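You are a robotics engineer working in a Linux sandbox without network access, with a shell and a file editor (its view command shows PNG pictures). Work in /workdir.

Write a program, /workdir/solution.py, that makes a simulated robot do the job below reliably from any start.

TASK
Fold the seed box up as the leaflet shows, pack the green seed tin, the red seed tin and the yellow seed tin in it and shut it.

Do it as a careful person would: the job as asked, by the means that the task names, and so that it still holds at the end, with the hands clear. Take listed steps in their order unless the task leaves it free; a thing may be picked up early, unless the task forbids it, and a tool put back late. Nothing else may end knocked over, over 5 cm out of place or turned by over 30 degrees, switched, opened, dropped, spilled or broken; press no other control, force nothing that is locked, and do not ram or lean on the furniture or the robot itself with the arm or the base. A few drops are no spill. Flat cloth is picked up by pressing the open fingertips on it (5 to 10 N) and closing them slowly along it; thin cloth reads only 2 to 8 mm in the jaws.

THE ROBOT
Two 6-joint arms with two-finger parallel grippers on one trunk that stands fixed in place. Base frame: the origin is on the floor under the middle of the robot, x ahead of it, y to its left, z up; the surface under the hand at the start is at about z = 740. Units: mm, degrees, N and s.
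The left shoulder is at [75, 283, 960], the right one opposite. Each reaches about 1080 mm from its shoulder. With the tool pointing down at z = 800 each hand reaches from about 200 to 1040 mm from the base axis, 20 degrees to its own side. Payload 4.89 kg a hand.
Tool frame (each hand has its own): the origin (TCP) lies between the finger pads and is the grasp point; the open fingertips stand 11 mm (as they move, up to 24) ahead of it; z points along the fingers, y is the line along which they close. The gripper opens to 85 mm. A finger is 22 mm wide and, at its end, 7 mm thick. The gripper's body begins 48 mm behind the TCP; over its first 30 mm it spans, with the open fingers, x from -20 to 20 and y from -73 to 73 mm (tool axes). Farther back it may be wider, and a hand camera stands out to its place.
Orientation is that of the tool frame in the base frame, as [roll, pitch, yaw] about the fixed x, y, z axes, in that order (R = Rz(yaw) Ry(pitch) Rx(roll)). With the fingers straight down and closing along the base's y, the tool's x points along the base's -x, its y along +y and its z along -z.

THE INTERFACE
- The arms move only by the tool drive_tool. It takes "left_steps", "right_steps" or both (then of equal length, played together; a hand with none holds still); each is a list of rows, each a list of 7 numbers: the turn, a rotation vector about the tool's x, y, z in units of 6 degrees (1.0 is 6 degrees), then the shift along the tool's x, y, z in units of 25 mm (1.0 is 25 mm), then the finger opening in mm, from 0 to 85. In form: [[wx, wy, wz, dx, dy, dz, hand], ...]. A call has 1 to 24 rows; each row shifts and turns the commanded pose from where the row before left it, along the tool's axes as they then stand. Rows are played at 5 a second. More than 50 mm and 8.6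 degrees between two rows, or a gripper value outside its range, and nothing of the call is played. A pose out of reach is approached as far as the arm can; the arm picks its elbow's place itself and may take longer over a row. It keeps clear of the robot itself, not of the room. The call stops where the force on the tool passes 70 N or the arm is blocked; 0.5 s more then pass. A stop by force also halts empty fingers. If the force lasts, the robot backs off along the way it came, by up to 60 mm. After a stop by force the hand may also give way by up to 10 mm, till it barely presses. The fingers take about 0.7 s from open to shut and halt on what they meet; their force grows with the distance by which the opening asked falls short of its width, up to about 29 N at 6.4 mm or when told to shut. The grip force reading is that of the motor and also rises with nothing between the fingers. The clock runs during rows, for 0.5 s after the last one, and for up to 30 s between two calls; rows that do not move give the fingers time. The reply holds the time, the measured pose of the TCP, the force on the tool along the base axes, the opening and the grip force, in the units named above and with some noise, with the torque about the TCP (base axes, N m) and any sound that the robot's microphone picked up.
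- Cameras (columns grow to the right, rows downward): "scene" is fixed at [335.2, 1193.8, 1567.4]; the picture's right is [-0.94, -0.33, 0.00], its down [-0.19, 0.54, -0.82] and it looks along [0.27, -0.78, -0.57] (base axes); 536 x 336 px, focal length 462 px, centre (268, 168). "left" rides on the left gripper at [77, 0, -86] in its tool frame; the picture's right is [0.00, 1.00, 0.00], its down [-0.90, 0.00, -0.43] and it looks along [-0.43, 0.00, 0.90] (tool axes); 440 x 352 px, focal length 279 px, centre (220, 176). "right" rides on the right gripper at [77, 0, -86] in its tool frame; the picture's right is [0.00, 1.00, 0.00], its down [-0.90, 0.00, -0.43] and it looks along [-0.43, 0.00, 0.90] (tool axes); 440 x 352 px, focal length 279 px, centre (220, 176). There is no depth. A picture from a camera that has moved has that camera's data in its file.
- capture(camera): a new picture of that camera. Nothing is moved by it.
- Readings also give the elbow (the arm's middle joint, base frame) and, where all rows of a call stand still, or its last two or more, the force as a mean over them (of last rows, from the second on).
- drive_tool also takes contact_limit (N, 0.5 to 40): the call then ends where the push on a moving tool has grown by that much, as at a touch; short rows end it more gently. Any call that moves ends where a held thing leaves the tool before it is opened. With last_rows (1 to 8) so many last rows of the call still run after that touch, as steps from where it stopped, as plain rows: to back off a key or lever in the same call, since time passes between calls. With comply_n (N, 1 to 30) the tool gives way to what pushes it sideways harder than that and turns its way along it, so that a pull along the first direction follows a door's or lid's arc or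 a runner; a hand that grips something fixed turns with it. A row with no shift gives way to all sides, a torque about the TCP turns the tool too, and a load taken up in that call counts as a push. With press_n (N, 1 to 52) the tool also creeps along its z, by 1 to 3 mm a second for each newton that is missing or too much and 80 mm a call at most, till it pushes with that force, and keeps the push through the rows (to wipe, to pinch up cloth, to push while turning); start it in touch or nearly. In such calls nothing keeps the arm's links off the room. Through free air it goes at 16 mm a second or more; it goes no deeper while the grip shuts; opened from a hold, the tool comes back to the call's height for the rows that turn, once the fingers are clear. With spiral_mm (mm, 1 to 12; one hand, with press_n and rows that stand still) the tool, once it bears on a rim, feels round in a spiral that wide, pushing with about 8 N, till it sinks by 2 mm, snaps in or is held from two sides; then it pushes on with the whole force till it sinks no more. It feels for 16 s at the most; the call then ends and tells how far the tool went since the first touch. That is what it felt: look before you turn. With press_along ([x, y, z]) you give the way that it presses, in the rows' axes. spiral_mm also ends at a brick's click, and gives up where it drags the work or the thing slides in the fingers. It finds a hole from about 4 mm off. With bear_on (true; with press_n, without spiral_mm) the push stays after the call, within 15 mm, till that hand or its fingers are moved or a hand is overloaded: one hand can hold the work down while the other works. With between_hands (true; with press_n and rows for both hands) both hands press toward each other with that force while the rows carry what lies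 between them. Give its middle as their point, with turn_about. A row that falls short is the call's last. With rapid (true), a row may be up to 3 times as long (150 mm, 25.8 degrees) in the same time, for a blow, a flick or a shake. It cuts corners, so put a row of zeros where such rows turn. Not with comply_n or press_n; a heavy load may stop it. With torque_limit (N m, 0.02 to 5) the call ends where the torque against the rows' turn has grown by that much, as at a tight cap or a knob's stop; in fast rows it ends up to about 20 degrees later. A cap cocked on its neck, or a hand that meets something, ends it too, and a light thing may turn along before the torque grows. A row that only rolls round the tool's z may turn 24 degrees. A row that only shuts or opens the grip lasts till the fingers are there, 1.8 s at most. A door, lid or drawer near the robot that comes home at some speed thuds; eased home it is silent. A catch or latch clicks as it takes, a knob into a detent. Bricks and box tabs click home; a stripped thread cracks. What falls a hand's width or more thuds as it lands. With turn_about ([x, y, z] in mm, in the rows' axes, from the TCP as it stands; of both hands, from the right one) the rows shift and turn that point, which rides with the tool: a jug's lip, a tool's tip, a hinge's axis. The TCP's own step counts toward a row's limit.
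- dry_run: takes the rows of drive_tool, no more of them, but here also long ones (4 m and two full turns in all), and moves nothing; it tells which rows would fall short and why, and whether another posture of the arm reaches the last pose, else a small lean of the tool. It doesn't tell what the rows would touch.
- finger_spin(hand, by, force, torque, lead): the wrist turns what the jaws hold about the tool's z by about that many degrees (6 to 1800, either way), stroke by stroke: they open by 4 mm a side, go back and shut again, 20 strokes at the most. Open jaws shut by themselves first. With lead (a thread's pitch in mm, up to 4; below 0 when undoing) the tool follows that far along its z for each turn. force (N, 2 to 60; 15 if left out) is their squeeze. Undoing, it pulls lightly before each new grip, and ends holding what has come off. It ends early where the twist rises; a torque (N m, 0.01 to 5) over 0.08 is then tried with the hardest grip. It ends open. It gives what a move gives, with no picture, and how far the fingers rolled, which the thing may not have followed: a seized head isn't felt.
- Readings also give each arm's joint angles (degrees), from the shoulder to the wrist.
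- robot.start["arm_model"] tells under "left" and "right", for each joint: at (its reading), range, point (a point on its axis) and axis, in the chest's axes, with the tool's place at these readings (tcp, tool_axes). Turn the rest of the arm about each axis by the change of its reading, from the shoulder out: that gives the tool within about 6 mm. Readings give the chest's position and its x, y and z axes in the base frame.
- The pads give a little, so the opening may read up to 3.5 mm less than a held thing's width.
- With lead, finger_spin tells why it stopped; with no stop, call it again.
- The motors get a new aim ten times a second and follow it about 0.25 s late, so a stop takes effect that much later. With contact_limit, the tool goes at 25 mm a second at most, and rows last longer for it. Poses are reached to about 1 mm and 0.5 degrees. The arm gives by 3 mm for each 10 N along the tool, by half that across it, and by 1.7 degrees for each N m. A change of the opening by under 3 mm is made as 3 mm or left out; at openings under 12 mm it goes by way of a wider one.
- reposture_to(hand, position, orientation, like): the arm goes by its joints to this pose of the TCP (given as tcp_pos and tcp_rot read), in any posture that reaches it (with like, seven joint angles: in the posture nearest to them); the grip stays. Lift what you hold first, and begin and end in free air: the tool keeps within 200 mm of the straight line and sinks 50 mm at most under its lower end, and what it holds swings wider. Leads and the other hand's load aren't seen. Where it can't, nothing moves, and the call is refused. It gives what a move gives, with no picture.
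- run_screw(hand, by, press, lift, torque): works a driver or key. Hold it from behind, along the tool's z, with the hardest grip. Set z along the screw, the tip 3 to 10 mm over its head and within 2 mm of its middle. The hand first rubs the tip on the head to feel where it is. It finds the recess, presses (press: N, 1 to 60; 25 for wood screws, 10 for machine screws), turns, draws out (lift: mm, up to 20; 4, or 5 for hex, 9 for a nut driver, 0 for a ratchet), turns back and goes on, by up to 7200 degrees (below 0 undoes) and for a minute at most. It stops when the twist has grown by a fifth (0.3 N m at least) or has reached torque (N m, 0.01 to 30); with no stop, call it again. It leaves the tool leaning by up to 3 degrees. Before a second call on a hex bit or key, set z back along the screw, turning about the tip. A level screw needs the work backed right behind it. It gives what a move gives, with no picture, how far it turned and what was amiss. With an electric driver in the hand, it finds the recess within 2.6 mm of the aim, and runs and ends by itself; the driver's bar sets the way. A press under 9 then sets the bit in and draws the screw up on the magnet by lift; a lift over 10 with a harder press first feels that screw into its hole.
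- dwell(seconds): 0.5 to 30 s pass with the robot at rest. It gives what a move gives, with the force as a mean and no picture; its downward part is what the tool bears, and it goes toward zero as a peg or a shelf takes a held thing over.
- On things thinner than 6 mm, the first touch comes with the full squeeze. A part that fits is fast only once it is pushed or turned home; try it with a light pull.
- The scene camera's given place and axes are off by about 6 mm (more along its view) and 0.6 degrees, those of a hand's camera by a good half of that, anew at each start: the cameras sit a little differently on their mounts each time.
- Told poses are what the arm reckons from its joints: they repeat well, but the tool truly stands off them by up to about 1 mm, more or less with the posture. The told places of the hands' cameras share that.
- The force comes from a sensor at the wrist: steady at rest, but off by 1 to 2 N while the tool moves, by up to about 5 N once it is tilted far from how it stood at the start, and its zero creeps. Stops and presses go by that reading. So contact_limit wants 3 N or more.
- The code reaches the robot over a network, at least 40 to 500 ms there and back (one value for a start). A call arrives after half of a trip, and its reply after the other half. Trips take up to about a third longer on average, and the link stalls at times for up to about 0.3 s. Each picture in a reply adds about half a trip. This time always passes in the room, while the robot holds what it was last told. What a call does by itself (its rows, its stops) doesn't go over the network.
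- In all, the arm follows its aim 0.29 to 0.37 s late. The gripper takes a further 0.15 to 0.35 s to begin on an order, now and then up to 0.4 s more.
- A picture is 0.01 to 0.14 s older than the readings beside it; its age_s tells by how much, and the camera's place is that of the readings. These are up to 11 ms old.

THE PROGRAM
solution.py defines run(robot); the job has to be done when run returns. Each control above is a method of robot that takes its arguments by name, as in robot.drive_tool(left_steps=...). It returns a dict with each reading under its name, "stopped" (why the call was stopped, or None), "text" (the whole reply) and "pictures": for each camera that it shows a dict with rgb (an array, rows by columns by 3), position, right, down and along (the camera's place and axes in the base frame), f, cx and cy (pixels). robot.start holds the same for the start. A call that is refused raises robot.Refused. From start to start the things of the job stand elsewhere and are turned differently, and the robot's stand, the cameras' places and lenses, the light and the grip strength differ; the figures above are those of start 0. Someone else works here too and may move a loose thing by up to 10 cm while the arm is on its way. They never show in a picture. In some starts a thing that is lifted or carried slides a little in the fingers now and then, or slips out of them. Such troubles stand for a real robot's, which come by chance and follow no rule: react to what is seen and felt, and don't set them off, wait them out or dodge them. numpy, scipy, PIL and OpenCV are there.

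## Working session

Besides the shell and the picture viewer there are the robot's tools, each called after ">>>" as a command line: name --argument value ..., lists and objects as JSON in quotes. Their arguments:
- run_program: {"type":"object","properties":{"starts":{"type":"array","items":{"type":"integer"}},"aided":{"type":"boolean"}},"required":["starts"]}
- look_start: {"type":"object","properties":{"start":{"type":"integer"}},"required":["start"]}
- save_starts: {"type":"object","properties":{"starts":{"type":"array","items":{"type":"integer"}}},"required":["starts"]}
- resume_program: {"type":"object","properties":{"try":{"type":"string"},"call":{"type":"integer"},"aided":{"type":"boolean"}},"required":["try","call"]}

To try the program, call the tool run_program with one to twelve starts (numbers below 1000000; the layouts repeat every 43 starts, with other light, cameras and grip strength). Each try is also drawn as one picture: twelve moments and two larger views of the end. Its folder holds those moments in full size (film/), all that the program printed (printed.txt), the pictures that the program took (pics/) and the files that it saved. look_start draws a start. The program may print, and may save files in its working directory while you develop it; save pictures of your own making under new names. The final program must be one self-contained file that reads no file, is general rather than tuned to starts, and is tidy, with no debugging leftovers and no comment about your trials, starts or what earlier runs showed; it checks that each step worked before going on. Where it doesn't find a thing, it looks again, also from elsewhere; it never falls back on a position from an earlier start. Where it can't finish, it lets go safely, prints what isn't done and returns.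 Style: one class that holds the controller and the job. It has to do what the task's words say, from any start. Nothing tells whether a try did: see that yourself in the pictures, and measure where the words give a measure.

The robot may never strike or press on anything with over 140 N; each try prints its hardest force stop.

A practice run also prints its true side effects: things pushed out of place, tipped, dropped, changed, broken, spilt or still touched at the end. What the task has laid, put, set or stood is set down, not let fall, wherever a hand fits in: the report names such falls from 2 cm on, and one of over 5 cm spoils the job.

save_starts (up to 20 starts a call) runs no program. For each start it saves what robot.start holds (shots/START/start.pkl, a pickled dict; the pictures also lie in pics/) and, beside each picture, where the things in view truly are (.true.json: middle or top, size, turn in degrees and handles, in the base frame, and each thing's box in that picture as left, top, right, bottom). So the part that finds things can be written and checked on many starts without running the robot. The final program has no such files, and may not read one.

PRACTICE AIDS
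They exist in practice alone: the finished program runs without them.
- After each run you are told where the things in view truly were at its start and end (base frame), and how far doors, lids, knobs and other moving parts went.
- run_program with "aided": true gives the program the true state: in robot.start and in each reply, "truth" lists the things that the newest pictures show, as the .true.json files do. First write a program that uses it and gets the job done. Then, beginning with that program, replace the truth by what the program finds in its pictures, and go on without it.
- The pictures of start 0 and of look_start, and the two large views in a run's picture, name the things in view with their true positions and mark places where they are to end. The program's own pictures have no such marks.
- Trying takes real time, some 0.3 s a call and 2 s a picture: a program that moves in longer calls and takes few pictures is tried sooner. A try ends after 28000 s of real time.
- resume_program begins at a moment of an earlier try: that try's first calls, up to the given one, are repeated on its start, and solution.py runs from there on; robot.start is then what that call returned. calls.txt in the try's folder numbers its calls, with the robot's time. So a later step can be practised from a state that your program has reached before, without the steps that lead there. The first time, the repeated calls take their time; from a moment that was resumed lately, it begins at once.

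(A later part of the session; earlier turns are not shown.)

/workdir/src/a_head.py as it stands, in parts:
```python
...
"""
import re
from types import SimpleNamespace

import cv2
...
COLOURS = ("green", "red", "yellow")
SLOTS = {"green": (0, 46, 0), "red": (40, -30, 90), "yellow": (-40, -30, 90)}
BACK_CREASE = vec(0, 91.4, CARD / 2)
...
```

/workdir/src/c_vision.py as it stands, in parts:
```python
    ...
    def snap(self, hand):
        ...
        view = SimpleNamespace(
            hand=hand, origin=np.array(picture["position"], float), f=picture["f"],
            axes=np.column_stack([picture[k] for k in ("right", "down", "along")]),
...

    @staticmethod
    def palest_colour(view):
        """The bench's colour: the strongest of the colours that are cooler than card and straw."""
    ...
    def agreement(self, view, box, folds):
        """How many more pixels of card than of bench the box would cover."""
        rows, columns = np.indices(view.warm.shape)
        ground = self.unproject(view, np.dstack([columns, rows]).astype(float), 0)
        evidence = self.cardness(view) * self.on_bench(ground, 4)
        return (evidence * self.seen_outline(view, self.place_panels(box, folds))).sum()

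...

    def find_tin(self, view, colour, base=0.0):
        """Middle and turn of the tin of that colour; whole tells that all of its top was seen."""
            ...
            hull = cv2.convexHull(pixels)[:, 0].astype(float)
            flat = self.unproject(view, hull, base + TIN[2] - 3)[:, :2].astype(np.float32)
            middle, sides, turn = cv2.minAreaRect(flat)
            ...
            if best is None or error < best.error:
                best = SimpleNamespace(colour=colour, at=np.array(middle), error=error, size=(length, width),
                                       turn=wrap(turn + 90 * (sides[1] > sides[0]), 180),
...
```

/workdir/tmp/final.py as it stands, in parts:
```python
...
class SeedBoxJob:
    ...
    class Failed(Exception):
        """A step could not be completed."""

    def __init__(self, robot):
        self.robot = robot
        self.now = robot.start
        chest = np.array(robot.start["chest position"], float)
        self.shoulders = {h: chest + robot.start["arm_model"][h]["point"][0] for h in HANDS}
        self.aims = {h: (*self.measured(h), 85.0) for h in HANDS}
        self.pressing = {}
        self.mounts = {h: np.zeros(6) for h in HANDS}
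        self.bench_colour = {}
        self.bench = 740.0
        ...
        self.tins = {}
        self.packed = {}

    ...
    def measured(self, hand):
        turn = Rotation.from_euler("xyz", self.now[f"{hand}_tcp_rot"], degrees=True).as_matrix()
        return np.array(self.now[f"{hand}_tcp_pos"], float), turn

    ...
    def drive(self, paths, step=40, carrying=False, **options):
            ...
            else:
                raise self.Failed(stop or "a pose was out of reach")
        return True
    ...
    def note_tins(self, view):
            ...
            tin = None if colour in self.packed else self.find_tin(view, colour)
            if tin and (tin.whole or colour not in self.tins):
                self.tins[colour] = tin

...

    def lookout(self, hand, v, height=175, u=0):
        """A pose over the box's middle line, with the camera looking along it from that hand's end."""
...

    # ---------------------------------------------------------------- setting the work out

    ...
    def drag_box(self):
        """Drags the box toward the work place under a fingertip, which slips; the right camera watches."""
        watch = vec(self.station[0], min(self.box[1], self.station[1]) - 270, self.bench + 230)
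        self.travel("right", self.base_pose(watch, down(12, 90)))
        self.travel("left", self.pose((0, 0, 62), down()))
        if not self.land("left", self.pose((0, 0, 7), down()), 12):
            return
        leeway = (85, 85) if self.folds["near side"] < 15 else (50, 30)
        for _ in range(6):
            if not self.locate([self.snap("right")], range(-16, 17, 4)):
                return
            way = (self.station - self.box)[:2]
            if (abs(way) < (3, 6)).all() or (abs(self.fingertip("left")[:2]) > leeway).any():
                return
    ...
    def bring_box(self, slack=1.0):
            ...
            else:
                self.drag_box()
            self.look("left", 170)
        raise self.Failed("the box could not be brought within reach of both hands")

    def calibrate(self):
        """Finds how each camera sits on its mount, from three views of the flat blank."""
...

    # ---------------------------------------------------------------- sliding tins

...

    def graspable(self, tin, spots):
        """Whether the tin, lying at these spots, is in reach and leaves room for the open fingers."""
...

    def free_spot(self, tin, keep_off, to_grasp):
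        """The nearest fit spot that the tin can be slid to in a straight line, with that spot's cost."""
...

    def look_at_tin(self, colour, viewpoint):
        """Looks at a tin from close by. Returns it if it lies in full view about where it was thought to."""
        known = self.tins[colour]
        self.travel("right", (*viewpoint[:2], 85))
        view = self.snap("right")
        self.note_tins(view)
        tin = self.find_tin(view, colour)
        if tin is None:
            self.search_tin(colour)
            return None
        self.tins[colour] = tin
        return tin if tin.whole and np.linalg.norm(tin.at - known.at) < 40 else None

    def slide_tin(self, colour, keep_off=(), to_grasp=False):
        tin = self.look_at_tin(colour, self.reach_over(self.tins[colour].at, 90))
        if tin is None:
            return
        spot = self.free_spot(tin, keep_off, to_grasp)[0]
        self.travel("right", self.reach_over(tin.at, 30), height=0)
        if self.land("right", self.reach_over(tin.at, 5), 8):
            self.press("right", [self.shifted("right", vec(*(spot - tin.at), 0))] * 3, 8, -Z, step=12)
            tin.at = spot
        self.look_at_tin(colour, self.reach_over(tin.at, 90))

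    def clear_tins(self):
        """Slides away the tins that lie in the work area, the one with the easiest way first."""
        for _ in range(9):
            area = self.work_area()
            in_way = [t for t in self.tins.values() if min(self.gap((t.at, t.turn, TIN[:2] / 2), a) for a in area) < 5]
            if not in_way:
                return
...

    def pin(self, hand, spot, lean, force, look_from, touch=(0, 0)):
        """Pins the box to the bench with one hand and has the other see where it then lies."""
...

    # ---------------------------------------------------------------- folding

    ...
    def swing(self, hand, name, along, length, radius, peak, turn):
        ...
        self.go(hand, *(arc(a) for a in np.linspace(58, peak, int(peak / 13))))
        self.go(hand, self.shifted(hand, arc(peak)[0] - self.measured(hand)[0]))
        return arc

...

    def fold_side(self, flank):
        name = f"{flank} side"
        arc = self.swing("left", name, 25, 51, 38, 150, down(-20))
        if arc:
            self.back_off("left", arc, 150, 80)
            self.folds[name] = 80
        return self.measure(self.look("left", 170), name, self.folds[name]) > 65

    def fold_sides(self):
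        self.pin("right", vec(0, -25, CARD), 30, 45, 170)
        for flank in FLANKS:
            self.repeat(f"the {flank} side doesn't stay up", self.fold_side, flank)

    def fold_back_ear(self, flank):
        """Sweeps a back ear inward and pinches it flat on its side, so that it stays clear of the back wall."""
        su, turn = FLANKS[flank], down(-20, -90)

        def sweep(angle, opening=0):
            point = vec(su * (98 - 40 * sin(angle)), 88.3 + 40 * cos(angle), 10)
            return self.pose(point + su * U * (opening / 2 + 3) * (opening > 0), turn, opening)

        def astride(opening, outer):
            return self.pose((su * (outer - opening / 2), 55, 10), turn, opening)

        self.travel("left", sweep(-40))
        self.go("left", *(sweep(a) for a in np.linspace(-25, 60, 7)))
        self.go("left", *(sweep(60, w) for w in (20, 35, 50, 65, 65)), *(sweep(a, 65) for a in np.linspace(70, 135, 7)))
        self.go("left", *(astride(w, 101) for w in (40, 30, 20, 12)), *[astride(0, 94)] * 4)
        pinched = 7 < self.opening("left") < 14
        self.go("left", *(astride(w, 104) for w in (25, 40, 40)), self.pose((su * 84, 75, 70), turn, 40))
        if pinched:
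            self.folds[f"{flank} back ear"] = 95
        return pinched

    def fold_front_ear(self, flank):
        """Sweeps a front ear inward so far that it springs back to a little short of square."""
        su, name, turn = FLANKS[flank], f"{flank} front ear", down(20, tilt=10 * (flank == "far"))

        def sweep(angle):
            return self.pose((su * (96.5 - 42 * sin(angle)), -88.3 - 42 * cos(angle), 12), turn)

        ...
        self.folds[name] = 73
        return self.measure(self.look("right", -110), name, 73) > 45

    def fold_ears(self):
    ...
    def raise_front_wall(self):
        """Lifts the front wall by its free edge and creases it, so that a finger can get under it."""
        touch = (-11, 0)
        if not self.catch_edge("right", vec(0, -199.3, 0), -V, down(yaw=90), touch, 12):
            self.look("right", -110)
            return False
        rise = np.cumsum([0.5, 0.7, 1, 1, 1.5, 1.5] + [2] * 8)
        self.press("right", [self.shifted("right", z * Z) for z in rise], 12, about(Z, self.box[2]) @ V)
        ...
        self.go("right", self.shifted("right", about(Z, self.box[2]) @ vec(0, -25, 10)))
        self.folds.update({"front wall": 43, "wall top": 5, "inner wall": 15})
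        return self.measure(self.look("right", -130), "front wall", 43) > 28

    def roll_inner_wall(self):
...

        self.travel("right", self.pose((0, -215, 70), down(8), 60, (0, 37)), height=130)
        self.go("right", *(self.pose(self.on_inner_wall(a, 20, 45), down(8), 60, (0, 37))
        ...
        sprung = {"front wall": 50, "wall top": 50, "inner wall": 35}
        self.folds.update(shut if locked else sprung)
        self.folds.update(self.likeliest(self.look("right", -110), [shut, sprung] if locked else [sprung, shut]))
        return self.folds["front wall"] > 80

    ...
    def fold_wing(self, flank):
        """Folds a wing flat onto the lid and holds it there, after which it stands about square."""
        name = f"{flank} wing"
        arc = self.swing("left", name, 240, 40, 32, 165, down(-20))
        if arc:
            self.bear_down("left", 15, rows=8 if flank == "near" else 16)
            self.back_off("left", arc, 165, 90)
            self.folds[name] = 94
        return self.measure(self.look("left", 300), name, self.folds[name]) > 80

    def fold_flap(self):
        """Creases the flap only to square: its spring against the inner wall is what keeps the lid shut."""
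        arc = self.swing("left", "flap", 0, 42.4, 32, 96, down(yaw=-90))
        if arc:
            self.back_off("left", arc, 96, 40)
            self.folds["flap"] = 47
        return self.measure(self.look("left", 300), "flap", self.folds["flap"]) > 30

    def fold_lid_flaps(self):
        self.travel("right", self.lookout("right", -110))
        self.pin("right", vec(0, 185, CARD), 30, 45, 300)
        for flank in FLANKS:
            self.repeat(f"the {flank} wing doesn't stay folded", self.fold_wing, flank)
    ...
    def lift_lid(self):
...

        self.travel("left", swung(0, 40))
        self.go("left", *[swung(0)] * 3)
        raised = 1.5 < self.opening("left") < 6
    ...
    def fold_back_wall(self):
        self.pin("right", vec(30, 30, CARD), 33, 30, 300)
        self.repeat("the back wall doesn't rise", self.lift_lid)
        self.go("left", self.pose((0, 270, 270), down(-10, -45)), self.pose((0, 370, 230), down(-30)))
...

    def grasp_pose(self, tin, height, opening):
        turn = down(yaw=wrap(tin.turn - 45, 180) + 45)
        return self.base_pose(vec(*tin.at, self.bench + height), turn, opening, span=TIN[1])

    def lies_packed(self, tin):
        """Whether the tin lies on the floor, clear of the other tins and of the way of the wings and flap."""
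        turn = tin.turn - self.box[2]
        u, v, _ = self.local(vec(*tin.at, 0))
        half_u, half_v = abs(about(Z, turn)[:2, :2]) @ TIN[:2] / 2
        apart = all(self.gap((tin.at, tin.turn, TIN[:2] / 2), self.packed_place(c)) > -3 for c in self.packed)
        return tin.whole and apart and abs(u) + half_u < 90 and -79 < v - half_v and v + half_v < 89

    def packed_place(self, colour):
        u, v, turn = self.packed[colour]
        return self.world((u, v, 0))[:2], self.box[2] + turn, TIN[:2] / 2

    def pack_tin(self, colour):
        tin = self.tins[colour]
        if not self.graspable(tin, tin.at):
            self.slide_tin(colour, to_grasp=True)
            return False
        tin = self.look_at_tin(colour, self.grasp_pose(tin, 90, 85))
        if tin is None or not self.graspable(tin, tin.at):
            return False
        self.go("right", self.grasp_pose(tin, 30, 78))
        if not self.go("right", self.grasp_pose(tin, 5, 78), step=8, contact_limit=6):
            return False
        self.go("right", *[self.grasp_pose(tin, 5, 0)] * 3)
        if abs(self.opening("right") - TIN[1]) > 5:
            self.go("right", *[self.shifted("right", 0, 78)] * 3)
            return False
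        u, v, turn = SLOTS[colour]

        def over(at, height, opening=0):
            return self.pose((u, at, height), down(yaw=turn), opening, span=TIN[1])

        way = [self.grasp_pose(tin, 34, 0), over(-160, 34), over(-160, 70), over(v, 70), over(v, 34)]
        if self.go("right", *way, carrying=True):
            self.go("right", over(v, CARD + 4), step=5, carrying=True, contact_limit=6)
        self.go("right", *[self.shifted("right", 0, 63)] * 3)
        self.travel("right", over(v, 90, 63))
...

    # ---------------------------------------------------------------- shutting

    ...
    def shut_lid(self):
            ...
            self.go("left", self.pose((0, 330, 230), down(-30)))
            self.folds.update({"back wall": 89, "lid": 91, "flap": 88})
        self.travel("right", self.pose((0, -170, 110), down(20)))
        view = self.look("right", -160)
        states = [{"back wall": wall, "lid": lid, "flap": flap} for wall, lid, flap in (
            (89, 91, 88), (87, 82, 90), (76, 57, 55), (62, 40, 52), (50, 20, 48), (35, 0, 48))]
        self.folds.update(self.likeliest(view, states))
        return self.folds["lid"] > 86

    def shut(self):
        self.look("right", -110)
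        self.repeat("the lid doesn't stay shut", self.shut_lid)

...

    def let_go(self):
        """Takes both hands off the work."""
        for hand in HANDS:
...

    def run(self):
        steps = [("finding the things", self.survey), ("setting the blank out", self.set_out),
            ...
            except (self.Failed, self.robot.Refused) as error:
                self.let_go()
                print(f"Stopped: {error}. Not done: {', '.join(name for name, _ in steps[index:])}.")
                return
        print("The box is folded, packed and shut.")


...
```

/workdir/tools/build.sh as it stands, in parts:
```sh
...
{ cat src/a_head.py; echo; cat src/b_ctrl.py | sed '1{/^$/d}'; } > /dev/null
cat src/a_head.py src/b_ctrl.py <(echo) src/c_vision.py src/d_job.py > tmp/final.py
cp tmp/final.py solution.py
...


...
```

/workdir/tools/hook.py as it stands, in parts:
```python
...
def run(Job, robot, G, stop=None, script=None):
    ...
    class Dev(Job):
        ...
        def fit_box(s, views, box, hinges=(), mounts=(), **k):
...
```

```bash
cd /workdir; python3 - <<'EOF'
def sub(path,pairs):
    s=open(path).read()
    for a,b in pairs:
        assert s.count(a)==1,(path,a,s.count(a))
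        s=s.replace(a,b)
    open(path,'w').write(s)
def between(path,a,b,new):
    s=open(path).read(); i=s.index(a); k=s.index(b,i); open(path,'w').write(s[:i]+new+s[k:])
open('tools/ed.py','w').write('''def sub(path,*pairs):
    s=open(path).read()
    for a,b in pairs:
        assert s.count(a)==1,(path,a,s.count(a))
        s=s.replace(a,b)
    open(path,'w').write(s)
def between(path,a,b,new):
    s=open(path).read(); i=s.index(a); k=s.index(b,i); open(path,'w').write(s[:i]+new+s[k:])
A,B,C,D=('/workdir/src/'+x+'.py' for x in('a_head','b_ctrl','c_vision','d_job'))
''')
A,B,C,D=('src/'+x+'.py' for x in('a_head','b_ctrl','c_vision','d_job'))
sub(A,[('{"green": (0, 46, 0), "red": (40, -30, 90), "yellow": (-40, -30, 90)}','{"green": (0, 48, 0), "red": (38, -27, 90), "yellow": (-38, -27, 90)}'),
('''        """A step could not be completed."""
''','''        """A step could not be completed."""

    class Blocked(Failed):
        """A move was stopped or fell short."""
'''),
('''        self.aims = {h''','''        self.height_errors = dict.fromkeys(HANDS, 0.0)
        self.aims = {h'''),
('        self.pressing = {}\n','        self.pressing = {}\n        self.pinned = None\n')])
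sub(B,[('return np.array(self.now[f"{hand}_tcp_pos"], float), turn','return self.now[f"{hand}_tcp_pos"] - self.height_errors[hand] * Z, turn'),
('''                raise self.Failed(stop or "a pose was out of reach")''','''                for hand in HANDS if "force" in stop else ():
                    self.pressing.pop(hand, None)
                    self.anchor(hand)
                raise self.Blocked(stop or "a pose was out of reach")''')])
sub(C,[('origin=np.array(picture["position"], float), f=picture["f"],','origin=picture["position"] - self.height_errors[hand] * Z, f=picture["f"],'),
('''        evidence = self.cardness(view) * self.on_bench(ground, 4)
''','''        rough = np.sqrt(cv2.blur((view.light - cv2.blur(view.light, (9, 9))) ** 2, (7, 7)))
        smooth = np.clip((0.02 - cv2.erode(rough, np.ones((7, 7)))) / 0.008, -1, 1) * view.clear
        evidence = np.where(self.on_bench(ground, 0), self.cardness(view), np.minimum(smooth, self.cardness(view)))
'''),
('"""How many more pixels of card than of bench the box would cover."""','"""How many more pixels of card than of grey bench or rough ground the box would cover."""'),
('def find_tin(self, view, colour, base=0.0):','def find_tin(self, view, colour):'),
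('base + TIN[2] - 3','TIN[2] - 2'),
('size=(length, width),','size=(length, width), fell=False,')])

between(D,'    def lookout(self','    # ---------------------------------------------------------------- setting','''    def lookout(self, v, height=225, u=-40):
        return self.pose((u, v, height), down(), 85)

    def look(self, hand, v, options=({},)):
        """Finds the box anew, and which of the optional folds it has, from one lookout after another."""
        outward = 1 if hand == "left" else -1
        for further, height, u in ((0, 225, -40), (30, 290, -60), (70, 240, -10)):
            self.travel(hand, self.lookout(v + outward * further, height, u))
            view = self.snap(hand)
            self.note_tins(view)
            for _ in range(2):
                self.folds.update(self.likeliest(view, options))
                before = self.box
                if self.locate([view]) and np.linalg.norm(self.box - before) < 6:
                    return view
        raise self.Failed("the box can't be made out")

    def measure(self, hand, v, hinge, expected):
        """Reads a hinge's angle from the box's outline; where that doesn't tell, it is taken as expected."""
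        angles = [expected] + sorted(range(0, 121, 15), key=lambda angle: abs(angle - expected))
        view = self.look(hand, v, [{hinge: angle} for angle in angles])
        fit = self.fit_box([view], self.box, [hinge], reaches=(8, 4, 3))
        if fit.good:
            self.box, self.folds = fit.box, fit.folds
        return self.folds[hinge]

''')
sub(D,[('''        watch = vec(self.station[0], min(self.box[1], self.station[1]) - 270, self.bench + 230)
        self.travel("right", self.base_pose(watch, down(12, 90)))
        self.travel("left", self.pose((0, 0, 62), down()))
        if not self.land("left", self.pose((0, 0, 7), down()), 12):
            return
        leeway = (85, 85) if self.folds["near side"] < 15 else (50, 30)
        for _ in range(6):
''','''        middle, leeway = ((0, 40), (85, 110)) if self.folds["near side"] < 15 else ((0, 0), (45, 30))
        watch = vec(self.station[0] - 30, min(self.box[1] - 190, self.station[1] - 230), self.bench + 280)
        self.travel("right", self.base_pose(watch, down(18), 85))
        self.travel("left", self.pose((*middle, 62), down()))
        if not self.land("left", self.pose((*middle, 7), down()), 12):
            return
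        for _ in range(6):
'''),
('(abs(self.fingertip("left")[:2]) > leeway).any()','(abs(self.fingertip("left")[:2] - middle) > leeway).any()'),
('''                self.drag_box()
            self.look("left", 170)''','''                self.drag_box()
            self.look("left", 100)''')])
between(D,'    def calibrate(self):','    # ---------------------------------------------------------------- sliding','''    def feel_height(self, hand):
        """Finds by how much a hand's height reads wrong, by pressing it on the box's floor."""
        self.travel(hand, self.pose((0, 0, 25), down()))
        if not self.land(hand, self.pose((0, 0, 7), down()), 12):
            return False
        error = self.fingertip(hand)[2] - CARD / 2
        self.height_errors[hand] += error
        self.aims[hand] = self.shifted(hand, -error * Z)
        return True

    def calibrate(self):
        """Finds how each camera sits on its mount, from three views of the flat blank."""
        self.bring_box(2.5)
        tours = {"right": [((-20, 20, 120), down(20, -70)), ((0, -90, 150), down(yaw=90)), ((-50, -20, 270), down())],
                 "left": [((0, 0, 120), down(-15, 70)), ((0, 290, 150), down(yaw=-90)), ((-40, 130, 270), down())]}
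        views, felt = [], True
        for hand, tour in tours.items():
            self.travel(other(hand), self.lookout(300 if hand == "right" else -250))
            felt &= self.feel_height(hand)
            for point, turn in tour:
                self.travel(hand, self.pose(point, turn, 85))
                views.append(self.snap(hand))
        fit = self.fit_box(views, self.box, mounts=HANDS, reaches=(16, 10, 6, 3, 3))
        if not felt or fit.share < 0.85:
            self.look("left", 100)
            return False
        self.box, self.mounts = fit.box, fit.mounts
        return True

    def set_out(self):
        self.repeat("the cameras' views of the blank don't agree", self.calibrate)
        self.bring_box()

''')
between(D,'    def graspable(self','    def free_spot(self','''    def in_box(self, tin):
        return self.folds["back wall"] > 15 and bool((abs(self.local(vec(*tin.at, 0))[:2]) < 93).all())

    def slot(self, tin):
        return self.world((*SLOTS[tin.colour][:2], 0))[:2]

    def graspable(self, tin, spots):
        """Whether the tin, lying at these spots, is in reach and leaves room for the open fingers."""
        if self.in_box(tin):
            return np.linalg.norm(spots - self.slot(tin), axis=-1) < 12
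        near = np.linalg.norm(spots - self.shoulders["right"][:2], axis=-1) < 895
        near &= spots[..., 0] < self.bench_front + 290
        for thing in self.neighbours(tin):
            near &= self.gap((spots, tin.turn, (13, 50)), thing) > 2
        return near & (self.gap((spots, tin.turn, (30, 60)), self.footprint(self.box)) > 10)

''')
between(D,'    def look_at_tin(self','    def clear_tins(self','''    def look_at_tin(self, colour, viewpoint):
        """Looks at a tin from close by. Returns it if it lies about where it was thought to."""
        known = self.tins[colour]
        self.travel("right", (*viewpoint[:2], 85))
        view = self.snap("right")
        self.note_tins(view)
        tin = self.find_tin(view, colour)
        if tin is None:
            self.search_tin(colour)
        else:
            self.tins[colour] = tin
        self.tins[colour].fell = known.fell
        return tin if tin and np.linalg.norm(tin.at - known.at) < 30 else None

    def slide_tin(self, colour, keep_off=(), to_grasp=False):
        """Slides a tin under a fingertip, which also lays it flat where it leans or stands on edge."""
        tin = self.look_at_tin(colour, self.reach_over(self.tins[colour].at, 90))
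        if tin is None:
            return
        spot = self.slot(tin) if self.in_box(tin) else self.free_spot(tin, keep_off, to_grasp)[0]
        self.travel("right", self.reach_over(tin.at, 60 if tin.fell or not tin.whole else 25), height=0)
        self.go("right", self.reach_over(tin.at, 5), step=8, contact_limit=5)
        self.bear_down("right", 8)
        height = self.fingertip("right")[2]
        if height > TIN[2] / 2:
            self.press("right", [self.shifted("right", vec(*(spot - tin.at), 0))] * 3, 8, -Z, step=12)
            tin.at, tin.fell = spot, height > TIN[2] + CARD + 4
        self.look_at_tin(colour, self.reach_over(tin.at, 90))

''')
between(D,'    def pin(self','    # ---------------------------------------------------------------- folding','''    def pin(self, hand, u, v, lean, force, look_from):
        """Pins the box to the bench with one hand, unless it does, and has the other see where it lies."""
        if hand in self.pressing and self.pinned == (hand, u, v):
            return
        worker = other(hand)
        for _ in range(4):
            self.travel(worker, self.lookout(look_from))
            self.travel(hand, self.pose((u, v, 62), down(lean)))
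            before = self.box
            landed = self.land(hand, self.pose((u, v, 8), down(lean)), force)
            self.look(worker, look_from)
            if landed and np.linalg.norm(self.box[:2] - before[:2]) < 12:
                self.pinned = (hand, u, v)
                return
            self.travel(hand, self.pose((u, v, 90), down(lean)))
            self.bring_box(3)
        raise self.Failed("the box could not be held down")

    def let_go(self):
        """Takes both hands off the work; a tin is set down first."""
        for hand in HANDS:
            self.release(hand)
            if self.aims[hand][2] == 0 and self.opening(hand) > TIN[1] - 6:
                self.go(hand, self.shifted(hand, -80 * Z), contact_limit=6)
            self.go(hand, *[self.shifted(hand, 0, min(85, self.opening(hand) + 12))] * 3)
            self.go(hand, self.shifted(hand, -70 * self.aims[hand][1][:, 2]))

    def repeat(self, what, action, *arguments, tries=3):
        """Runs an action, which tells whether it worked, until it does."""
        for _ in range(tries):
            try:
                if action(*arguments):
                    return
            except self.Blocked:
                self.let_go()
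        raise self.Failed(what)

''')
sub(D,[('''        self.go(hand, self.shifted(hand, arc(peak)[0] - self.measured(hand)[0]))
''','''        for _ in range(2):
            self.go(hand, self.shifted(hand, arc(peak)[0] - self.measured(hand)[0]))
''')])
between(D,'    def fold_side(self','    @staticmethod\n    def on_inner_wall','''    def fold_side(self, flank):
        name = f"{flank} side"
        self.pin("right", 0, -25, 30, 45, 110)
        arc = self.swing("left", name, 25, 51, 38, 150, down(-20))
        if arc:
            self.back_off("left", arc, 150, 80)
        return self.measure("left", 110, name, 78 if arc else self.folds[name]) > 62

    def fold_sides(self):
        for flank in FLANKS:
            self.repeat(f"the {flank} side doesn't stay up", self.fold_side, flank)

    def sweep_ear(self, hand, su, sv):
        """Sweeps an ear inward so far that it springs back to a little short of square."""
        turn = down(-20 * sv, tilt=10 * (su > 0))

        def sweep(angle):
            return self.pose((su * (96.5 - 42 * sin(angle)), sv * (88.3 + 42 * cos(angle)), 12), turn)

        self.travel(hand, self.pose((su * 142, sv * 122, 12), turn))
        self.go(hand, *(sweep(a) for a in np.linspace(-35, 128, 12)))
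        self.go(hand, *(sweep(a) for a in (100, 72, 45)))

    def fold_back_ear(self, flank):
        """Pinches a back ear flat on its side, after which it stays clear of the back wall's way."""
        su, turn = FLANKS[flank], down(-20, -90)

        def sweep(angle, opening=0):
            point = vec(su * (96.5 - 40 * sin(angle)), 88.3 + 40 * cos(angle), 10)
            return self.pose(point + su * U * (opening / 2 + 3) * (opening > 0), turn, opening)

        def astride(opening, outer):
            return self.pose((su * (outer - opening / 2), 55, 10), turn, opening)

        self.pin("right", 0, -25, 30, 45, 110)
        self.sweep_ear("left", su, 1)
        self.travel("left", sweep(35))
        self.go("left", sweep(60), *(sweep(60, w) for w in (20, 35, 50, 65, 65)),
                *(sweep(a, 65) for a in np.linspace(70, 135, 7)))
        self.go("left", *(astride(w, 101) for w in (40, 30, 20, 12)), *[astride(0, 94)] * 14)
        pinched = 7 < self.opening("left") < 14
        self.go("left", *(astride(w, 104) for w in (25, 40, 40)), self.pose((su * 84, 75, 70), turn, 40))
        self.folds[f"{flank} back ear"] = 95 if pinched else 70
        return pinched

    def hold_for_front(self):
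        self.pin("left", 0, 40, -25, 35, -130)

    def fold_front_ear(self, flank):
        self.hold_for_front()
        self.clear_tins()
        self.sweep_ear("right", FLANKS[flank], -1)
        return self.measure("right", -130, f"{flank} front ear", 73) > 45

    def fold_ears(self):
        for end, action in (("back", self.fold_back_ear), ("front", self.fold_front_ear)):
            for flank in FLANKS:
                self.repeat(f"the {flank} {end} ear doesn't stay folded", action, flank)

''')
sub(D,[('''        touch = (-11, 0)
        if not self.catch_edge("right", vec(0, -199.3, 0), -V, down(yaw=90), touch, 12):
            self.look("right", -110)
            return False
''','''        touch = (-11, 0)
        self.hold_for_front()
        if not self.catch_edge("right", vec(0, -199.3, 0), -V, down(yaw=90), touch, 12):
            return self.measure("right", -130, "front wall", 0) > 28
'''),
('''        self.folds.update({"front wall": 43, "wall top": 5, "inner wall": 15})
        return self.measure(self.look("right", -130), "front wall", 43) > 28
''','''        self.folds.update({"wall top": 5, "inner wall": 15})
        return self.measure("right", -130, "front wall", 43) > 28
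'''),
('''        self.travel("right", self.pose((0, -215, 70), down(8), 60, (0, 37)), height=130)''','''        self.hold_for_front()
        self.travel("right", self.pose((0, -215, 70), down(8), 60, (0, 37)), height=130)'''),
('''        self.folds.update(shut if locked else sprung)
        self.folds.update(self.likeliest(self.look("right", -110), [shut, sprung] if locked else [sprung, shut]))
''','''        self.look("right", -130, [shut, sprung] if locked else [sprung, shut])
'''),
('''        name = f"{flank} wing"
''','''        name = f"{flank} wing"
        self.pin("right", 0, 185, 30, 45, 320)
'''),
('''            self.folds[name] = 94
        return self.measure(self.look("left", 300), name, self.folds[name]) > 80''','''        return self.measure("left", 320, name, 94 if arc else self.folds[name]) > 78'''),
('''        arc = self.swing("left", "flap",''','''        self.pin("right", 0, 185, 30, 45, 320)
        arc = self.swing("left", "flap",'''),
('''            self.folds["flap"] = 47
        return self.measure(self.look("left", 300), "flap", self.folds["flap"]) > 30''','''        return self.measure("left", 320, "flap", 47 if arc else self.folds["flap"]) > 30'''),
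('''        self.travel("right", self.lookout("right", -110))
        self.pin("right", vec(0, 185, CARD), 30, 45, 300)
''',''),
('''        self.travel("left", swung(0, 40))
''','''        self.pin("right", 30, 30, 33, 30, 220)
        self.travel("left", swung(0, 40))
'''),
('''        self.pin("right", vec(30, 30, CARD), 33, 30, 300)
''',''),
])
between(D,'    def grasp_pose(self','    # ---------------------------------------------------------------- shutting','''    def grasp_pose(self, tin, height, opening):
        turn = down(yaw=wrap(tin.turn - 45, 180) + 45)
        return self.base_pose(vec(*tin.at, self.bench + height), turn, opening, span=TIN[1])

    def lies_packed(self, tin):
        """Whether the tin lies flat on the floor, clear of the other tins and of the wings' and flap's way."""
        u, v, _ = self.local(vec(*tin.at, 0))
        half_u, half_v = abs(about(Z, tin.turn - self.box[2])[:2, :2]) @ TIN[:2] / 2
        apart = all(self.gap((tin.at, tin.turn, TIN[:2] / 2), place) > -4 for place in self.neighbours(tin))
        return tin.whole and apart and abs(u) + half_u < 88 and -78 < v - half_v and v + half_v < 89

    def take_tin(self, colour):
        """Grasps a tin across its width. Returns it, or None if it had to be slid or wasn't caught."""
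        tin = self.tins[colour]
        if tin.fell or not self.graspable(tin, tin.at):
            return self.slide_tin(colour, to_grasp=True)
        tin = self.look_at_tin(colour, self.grasp_pose(tin, 90, 85))
        if tin is None or not self.graspable(tin, tin.at):
            return None
        height, opening = (7, 66) if self.in_box(tin) else (5, 78)
        self.go("right", self.grasp_pose(tin, 30 + 30 * self.in_box(tin), opening))
        if tin.whole and self.go("right", self.grasp_pose(tin, height, opening), step=8, contact_limit=6):
            self.go("right", *[self.grasp_pose(tin, height, 0)] * 3)
            if abs(self.opening("right") - TIN[1]) < 5:
                return tin
            self.go("right", *[self.shifted("right", 0, opening)] * 3)
        tin.fell = True
        return None

    def pack_tin(self, colour):
        """Carries a tin to its place in the box and sets it down. One that slips out is taken up again."""
        u, v, turn = SLOTS[colour]

        def over(at, height, opening=0):
            return self.pose((u, at, height), down(yaw=turn), opening, span=TIN[1])

        tin = self.take_tin(colour)
        if tin is None:
            return
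        way = [self.grasp_pose(tin, 14, 0), over(v, 14)] if self.in_box(tin) else [
            self.grasp_pose(tin, 34, 0), over(-160, 34), over(-160, 70), over(v, 70), over(v, 30)]
        if self.go("right", *way, carrying=True):
            self.go("right", over(v, CARD + 3), step=5, carrying=True, contact_limit=5)
        tin.fell = self.opening("right") < TIN[1] - 6
        tin.at = self.measured("right")[0][:2]
        self.go("right", *[self.shifted("right", 0, 63)] * 3)
        if tin.fell:
            self.look_at_tin(colour, self.grasp_pose(tin, 130, 85))
        else:
            self.packed.add(colour)
        self.check_packing()

    def check_packing(self):
        """Looks into the box; a tin counts as packed while it is seen to lie well."""
        view = self.look("right", -20)
        for colour in sorted(self.packed):
            tin = self.find_tin(view, colour)
            self.tins[colour] = tin or self.tins[colour]
            if not (tin and self.lies_packed(tin)):
                self.packed.remove(colour)
                self.tins[colour].fell = True

    def pack_next(self):
        waiting = [self.tins[colour] for colour in COLOURS if colour not in self.packed]
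        self.pack_tin(max(waiting, key=self.in_box).colour)
        return len(self.packed) == len(COLOURS)

    def pack(self):
        self.look("right", -20)
        self.repeat("not all of the tins are in the box", self.pack_next, tries=30)

''')
sub(D,[('''        view = self.look("right", -160)
        states = [{"back wall": wall, "lid": lid, "flap": flap} for wall, lid, flap in (
            (89, 91, 88), (87, 82, 90), (76, 57, 55), (62, 40, 52), (50, 20, 48), (35, 0, 48))]
        self.folds.update(self.likeliest(view, states))
''','''        self.look("right", -60, [{"back wall": wall, "lid": lid, "flap": flap} for wall, lid, flap in (
            (89, 91, 88), (87, 82, 90), (76, 57, 55), (62, 40, 52), (50, 20, 48), (35, 0, 48))])
'''),
('''            self.folds.update({"back wall": 89, "lid": 91, "flap": 88})
''',''),
('''        self.look("right", -110)
        self.repeat("the lid doesn't''','''        self.repeat("the lid doesn't'''),
('''            if tin and (tin.whole or colour not in self.tins):
''','''            known = self.tins.get(colour)
            if tin and (known is None or tin.whole and not known.fell):
'''),
('''                self.let_go()
                print(f"Stopped: {error}. Not done: {', '.join(name for name, _ in steps[index:])}.")
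''','''                print(f"Stopped: {error}. Not done: {', '.join(name for name, _ in steps[index:])}.")
                with suppress(self.Failed, self.robot.Refused):
                    self.let_go()
''')])
between(D,'    def let_go(self):\n        """Takes both hands off the work."""','    def run(self):','')
sub(A,[('import re\n','import re\nfrom contextlib import suppress\n'),('self.packed = {}','self.packed = set()')])
sub('tools/mock.py',[('''        def find_tin(s,v,c,base=0):
            if base: ''','''        def feel_height(s,h): Job.feel_height(s,h); s.aims[h]=s.shifted(h,s.height_errors[h]*G['Z']); s.height_errors[h]=0; return True
        def find_tin(s,v,c):
            if c in s.packed: '''),("turn=t+s.box[2],whole=True","turn=t+s.box[2],whole=True,fell=False"),("180),whole=True","180),whole=True,fell=False"),("'pack_tin':54}.get(w,0)","'pack_tin':54,'take_tin':54}.get(w,0)")])
sub('tools/hook.py',[("if t and (t.whole or a):","if t and (t.whole or s.packed or s.folds['back wall'] > 15):"),
("o = Job.likeliest(s, view, options); log('      likeliest', options.index(o), list(o.values())); return o","o = Job.likeliest(s, view, options)\n            if o: log('      likeliest', options.index(o), [round(x) for x in o.values()], [int(s.agreement(view, s.box, {**s.folds, **p}) - s.agreement(view, s.box, {**s.folds, **o})) for p in options])\n            return o"),
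("                if not ok: print(","                if not ok and action.__name__ != 'pack_next': print("),
("            log(f\"      fit {f","            if getattr(s, 'lastfit', None) is not None and not hinges and not mounts and np.abs(s.lastfit - fit.box).max() < 0.4 and s.lastn == s.n: return fit\n            s.lastfit, s.lastn = fit.box, s.n\n            log(f\"      fit {f")])
EOF
tools/build.sh; python3 tools/mock.py 2 18
```

```text
   slide red [ 754. -146.] -> [ 703 -199]
   slide yellow [1017. -206.] -> [ 931 -223]
The box is folded, packed and shut.
18 front 648 station [760.  90.   0.] calls 207 pics 44 t 533 {'survey': 1, 'set_out': 106, 'fold_sides': 53, 'fold_ears': 67, 'fold_front': 60, 'fold_lid_flaps': 88, 'fold_back_wall': 27, 'pack': 73, 'shut': 52}
    survey {'gap': 314, 'ml': 270, 'mr': 270, 'low': 162, 'jl': -9, 'jr': 4}
    look_at_tin<slide_tin {'gap': 312, 'ml': 149, 'mr': 51, 'low': 109, 'jl': 27, 'jr': -61}
    slide_tin<clear_tins {'gap': 315, 'ml': 270, 'mr': 170, 'low': 162, 'jl': -4, 'jr': -13}
    drag_box<bring_box {'gap': 140, 'ml': 100, 'mr': 149, 'low': 162, 'jl': 87, 'jr': -85}
    look<bring_box {'gap': 94, 'ml': 101, 'mr': 149, 'low': 162, 'jl': 102, 'jr': -85}
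    turn_box<bring_box {'gap': 95, 'ml': 106, 'mr': 153, 'low': 162, 'jl': 102, 'jr': -78}
    calibrate<set_out {'gap': 89, 'ml': 153, 'mr': 64, 'low': 162, 'jl': 103, 'jr': 94}
    pin<fold_sides {'gap': 154, 'ml': 170, 'mr': 107, 'low': 153, 'jl': 95, 'jr': -76}
    catch_edge<swing {'gap': 72, 'ml': 21, 'mr': 24, 'low': 153, 'jl': 104, 'jr': 33}
    swing<fold_side {'gap': 49, 'ml': 38, 'mr': 142, 'low': 153, 'jl': -9, 'jr': 19}
    back_off<fold_side {'gap': 56, 'ml': 54, 'mr': 142, 'low': 153, 'jl': -8, 'jr': 19}
    look<fold_side {'gap': 78, 'ml': 49, 'mr': 142, 'low': 153, 'jl': 87, 'jr': 19}
    fold_back_ear<fold_ears {'gap': 81, 'ml': 84, 'mr': 142, 'low': 153, 'jl': 92, 'jr': 19}
    fold_ears {'gap': 95, 'ml': 116, 'mr': 142, 'low': 153, 'jl': 87, 'jr': 19}
    pin<fold_ears {'gap': 93, 'ml': 196, 'mr': 80, 'low': 137, 'jl': -3, 'jr': -69}
    fold_front_ear<fold_ears {'gap': 59, 'ml': 205, 'mr': 76, 'low': 162, 'jl': -3, 'jr': -63}
    look<fold_front_ear {'gap': 117, 'ml': 205, 'mr': 85, 'low': 162, 'jl': -3, 'jr': -69}
    catch_edge<raise_front_wall {'gap': 152, 'ml': 205, 'mr': 105, 'low': 162, 'jl': -3, 'jr': -77}
    raise_front_wall<fold_front {'gap': 73, 'ml': 205, 'mr': 123, 'low': 162, 'jl': -3, 'jr': -80}
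    look<raise_front_wall {'gap': 153, 'ml': 205, 'mr': 95, 'low': 162, 'jl': -3, 'jr': -80}
    roll_inner_wall<fold_front {'gap': 26, 'ml': 205, 'mr': 94, 'low': 162, 'jl': -3, 'jr': -64}
    look<roll_inner_wall {'gap': 81, 'ml': 205, 'mr': 85, 'low': 162, 'jl': -3, 'jr': -69}
    seat_tabs<fold_front {'gap': 51, 'ml': 205, 'mr': 87, 'low': 162, 'jl': -3, 'jr': -62}
    fold_lid_flaps {'gap': 70, 'ml': 205, 'mr': 85, 'low': 162, 'jl': -3, 'jr': -69}
    pin<fold_lid_flaps {'gap': 88, 'ml': 171, 'mr': 21, 'low': 151, 'jl': 98, 'jr': -69}
    swing<fold_wing {'gap': 47, 'ml': 81, 'mr': 24, 'low': 153, 'jl': 14, 'jr': 33}
    fold_wing<fold_lid_flaps {'gap': 47, 'ml': 152, 'mr': 24, 'low': 153, 'jl': 12, 'jr': 33}
    back_off<fold_wing {'gap': 46, 'ml': 94, 'mr': 24, 'low': 153, 'jl': 13, 'jr': 33}
    look<fold_wing {'gap': 77, 'ml': 87, 'mr': 24, 'low': 153, 'jl': 98, 'jr': 33}
    swing<fold_flap {'gap': 76, 'ml': 222, 'mr': 24, 'low': 153, 'jl': 104, 'jr': 33}
    back_off<fold_flap {'gap': 85, 'ml': 222, 'mr': 24, 'low': 153, 'jl': 104, 'jr': 33}
    look<fold_flap {'gap': 112, 'ml': 187, 'mr': 24, 'low': 153, 'jl': 104, 'jr': 33}
    pin<fold_back_wall {'gap': 87, 'ml': 186, 'mr': 19, 'low': 137, 'jl': 98, 'jr': 33}
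    lift_lid<fold_back_wall {'gap': 13, 'ml': 141, 'mr': 94, 'low': 136, 'jl': 115, 'jr': 22}
    fold_back_wall {'gap': 201, 'ml': 145, 'mr': 94, 'low': 147, 'jl': 83, 'jr': 22}
    look<pack {'gap': 331, 'ml': 149, 'mr': 63, 'low': 138, 'jl': 27, 'jr': -69}
    look_at_tin<pack_tin {'gap': 287, 'ml': 149, 'mr': 23, 'low': 162, 'jl': 27, 'jr': -64}
    pack_tin<pack {'gap': 252, 'ml': 149, 'mr': 20, 'low': 162, 'jl': 27, 'jr': -74}
    slide_tin<pack_tin {'gap': 463, 'ml': 149, 'mr': 97, 'low': 107, 'jl': 27, 'jr': -8}
    look<shut {'gap': 356, 'ml': 149, 'mr': 85, 'low': 162, 'jl': 27, 'jr': -69}
    lower_lid<shut_lid {'gap': 105, 'ml': 149, 'mr': 83, 'low': 121, 'jl': 42, 'jr': -64}
    tuck_flap<shut_lid {'gap': 84, 'ml': 202, 'mr': 164, 'low': 162, 'jl': -4, 'jr': 14}
    shut_lid<shut {'gap': 58, 'ml': 158, 'mr': 156, 'low': 162, 'jl': 24, 'jr': 16}
    look<shut_lid {'gap': 420, 'ml': 158, 'mr': 108, 'low': 162, 'jl': 24, 'jr': -73}Traceback (most recent call last):
  File "<stdin>", line 20, in <module>
  File "<stdin>", line 4, in sub
AssertionError: ('src/a_head.py', '        """A step could not be completed."""\n', 0)
```

```bash
cd /workdir; ls; wc -l src/*.py; ls -t /tmp/bash_jobs.$UID/ | head -5; for d in $(ls -t /tmp/bash_jobs.$UID/ | head -4); do echo $d; ls -la /tmp/bash_jobs.$UID/$d; done
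```

```text
exp
pics
runs
shots
solution.py
src
start0
tmp
tools
   94 src/a_head.py
  212 src/b_ctrl.py
  257 src/c_vision.py
  626 src/d_job.py
 1189 total
e9f0c8edadfc
e9f0c8edadfc
total 20
drwx------ 2 agent agent 4096 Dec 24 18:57 .
drwx------ 3 agent agent 4096 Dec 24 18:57 ..
-rw-r--r-- 1 agent agent    5 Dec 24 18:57 pid
-rw-r--r-- 1 agent agent    0 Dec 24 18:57 stderr
-rw-r--r-- 1 agent agent  210 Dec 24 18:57 stdout
-rw-r--r-- 1 agent agent  312 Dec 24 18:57 waiter
```

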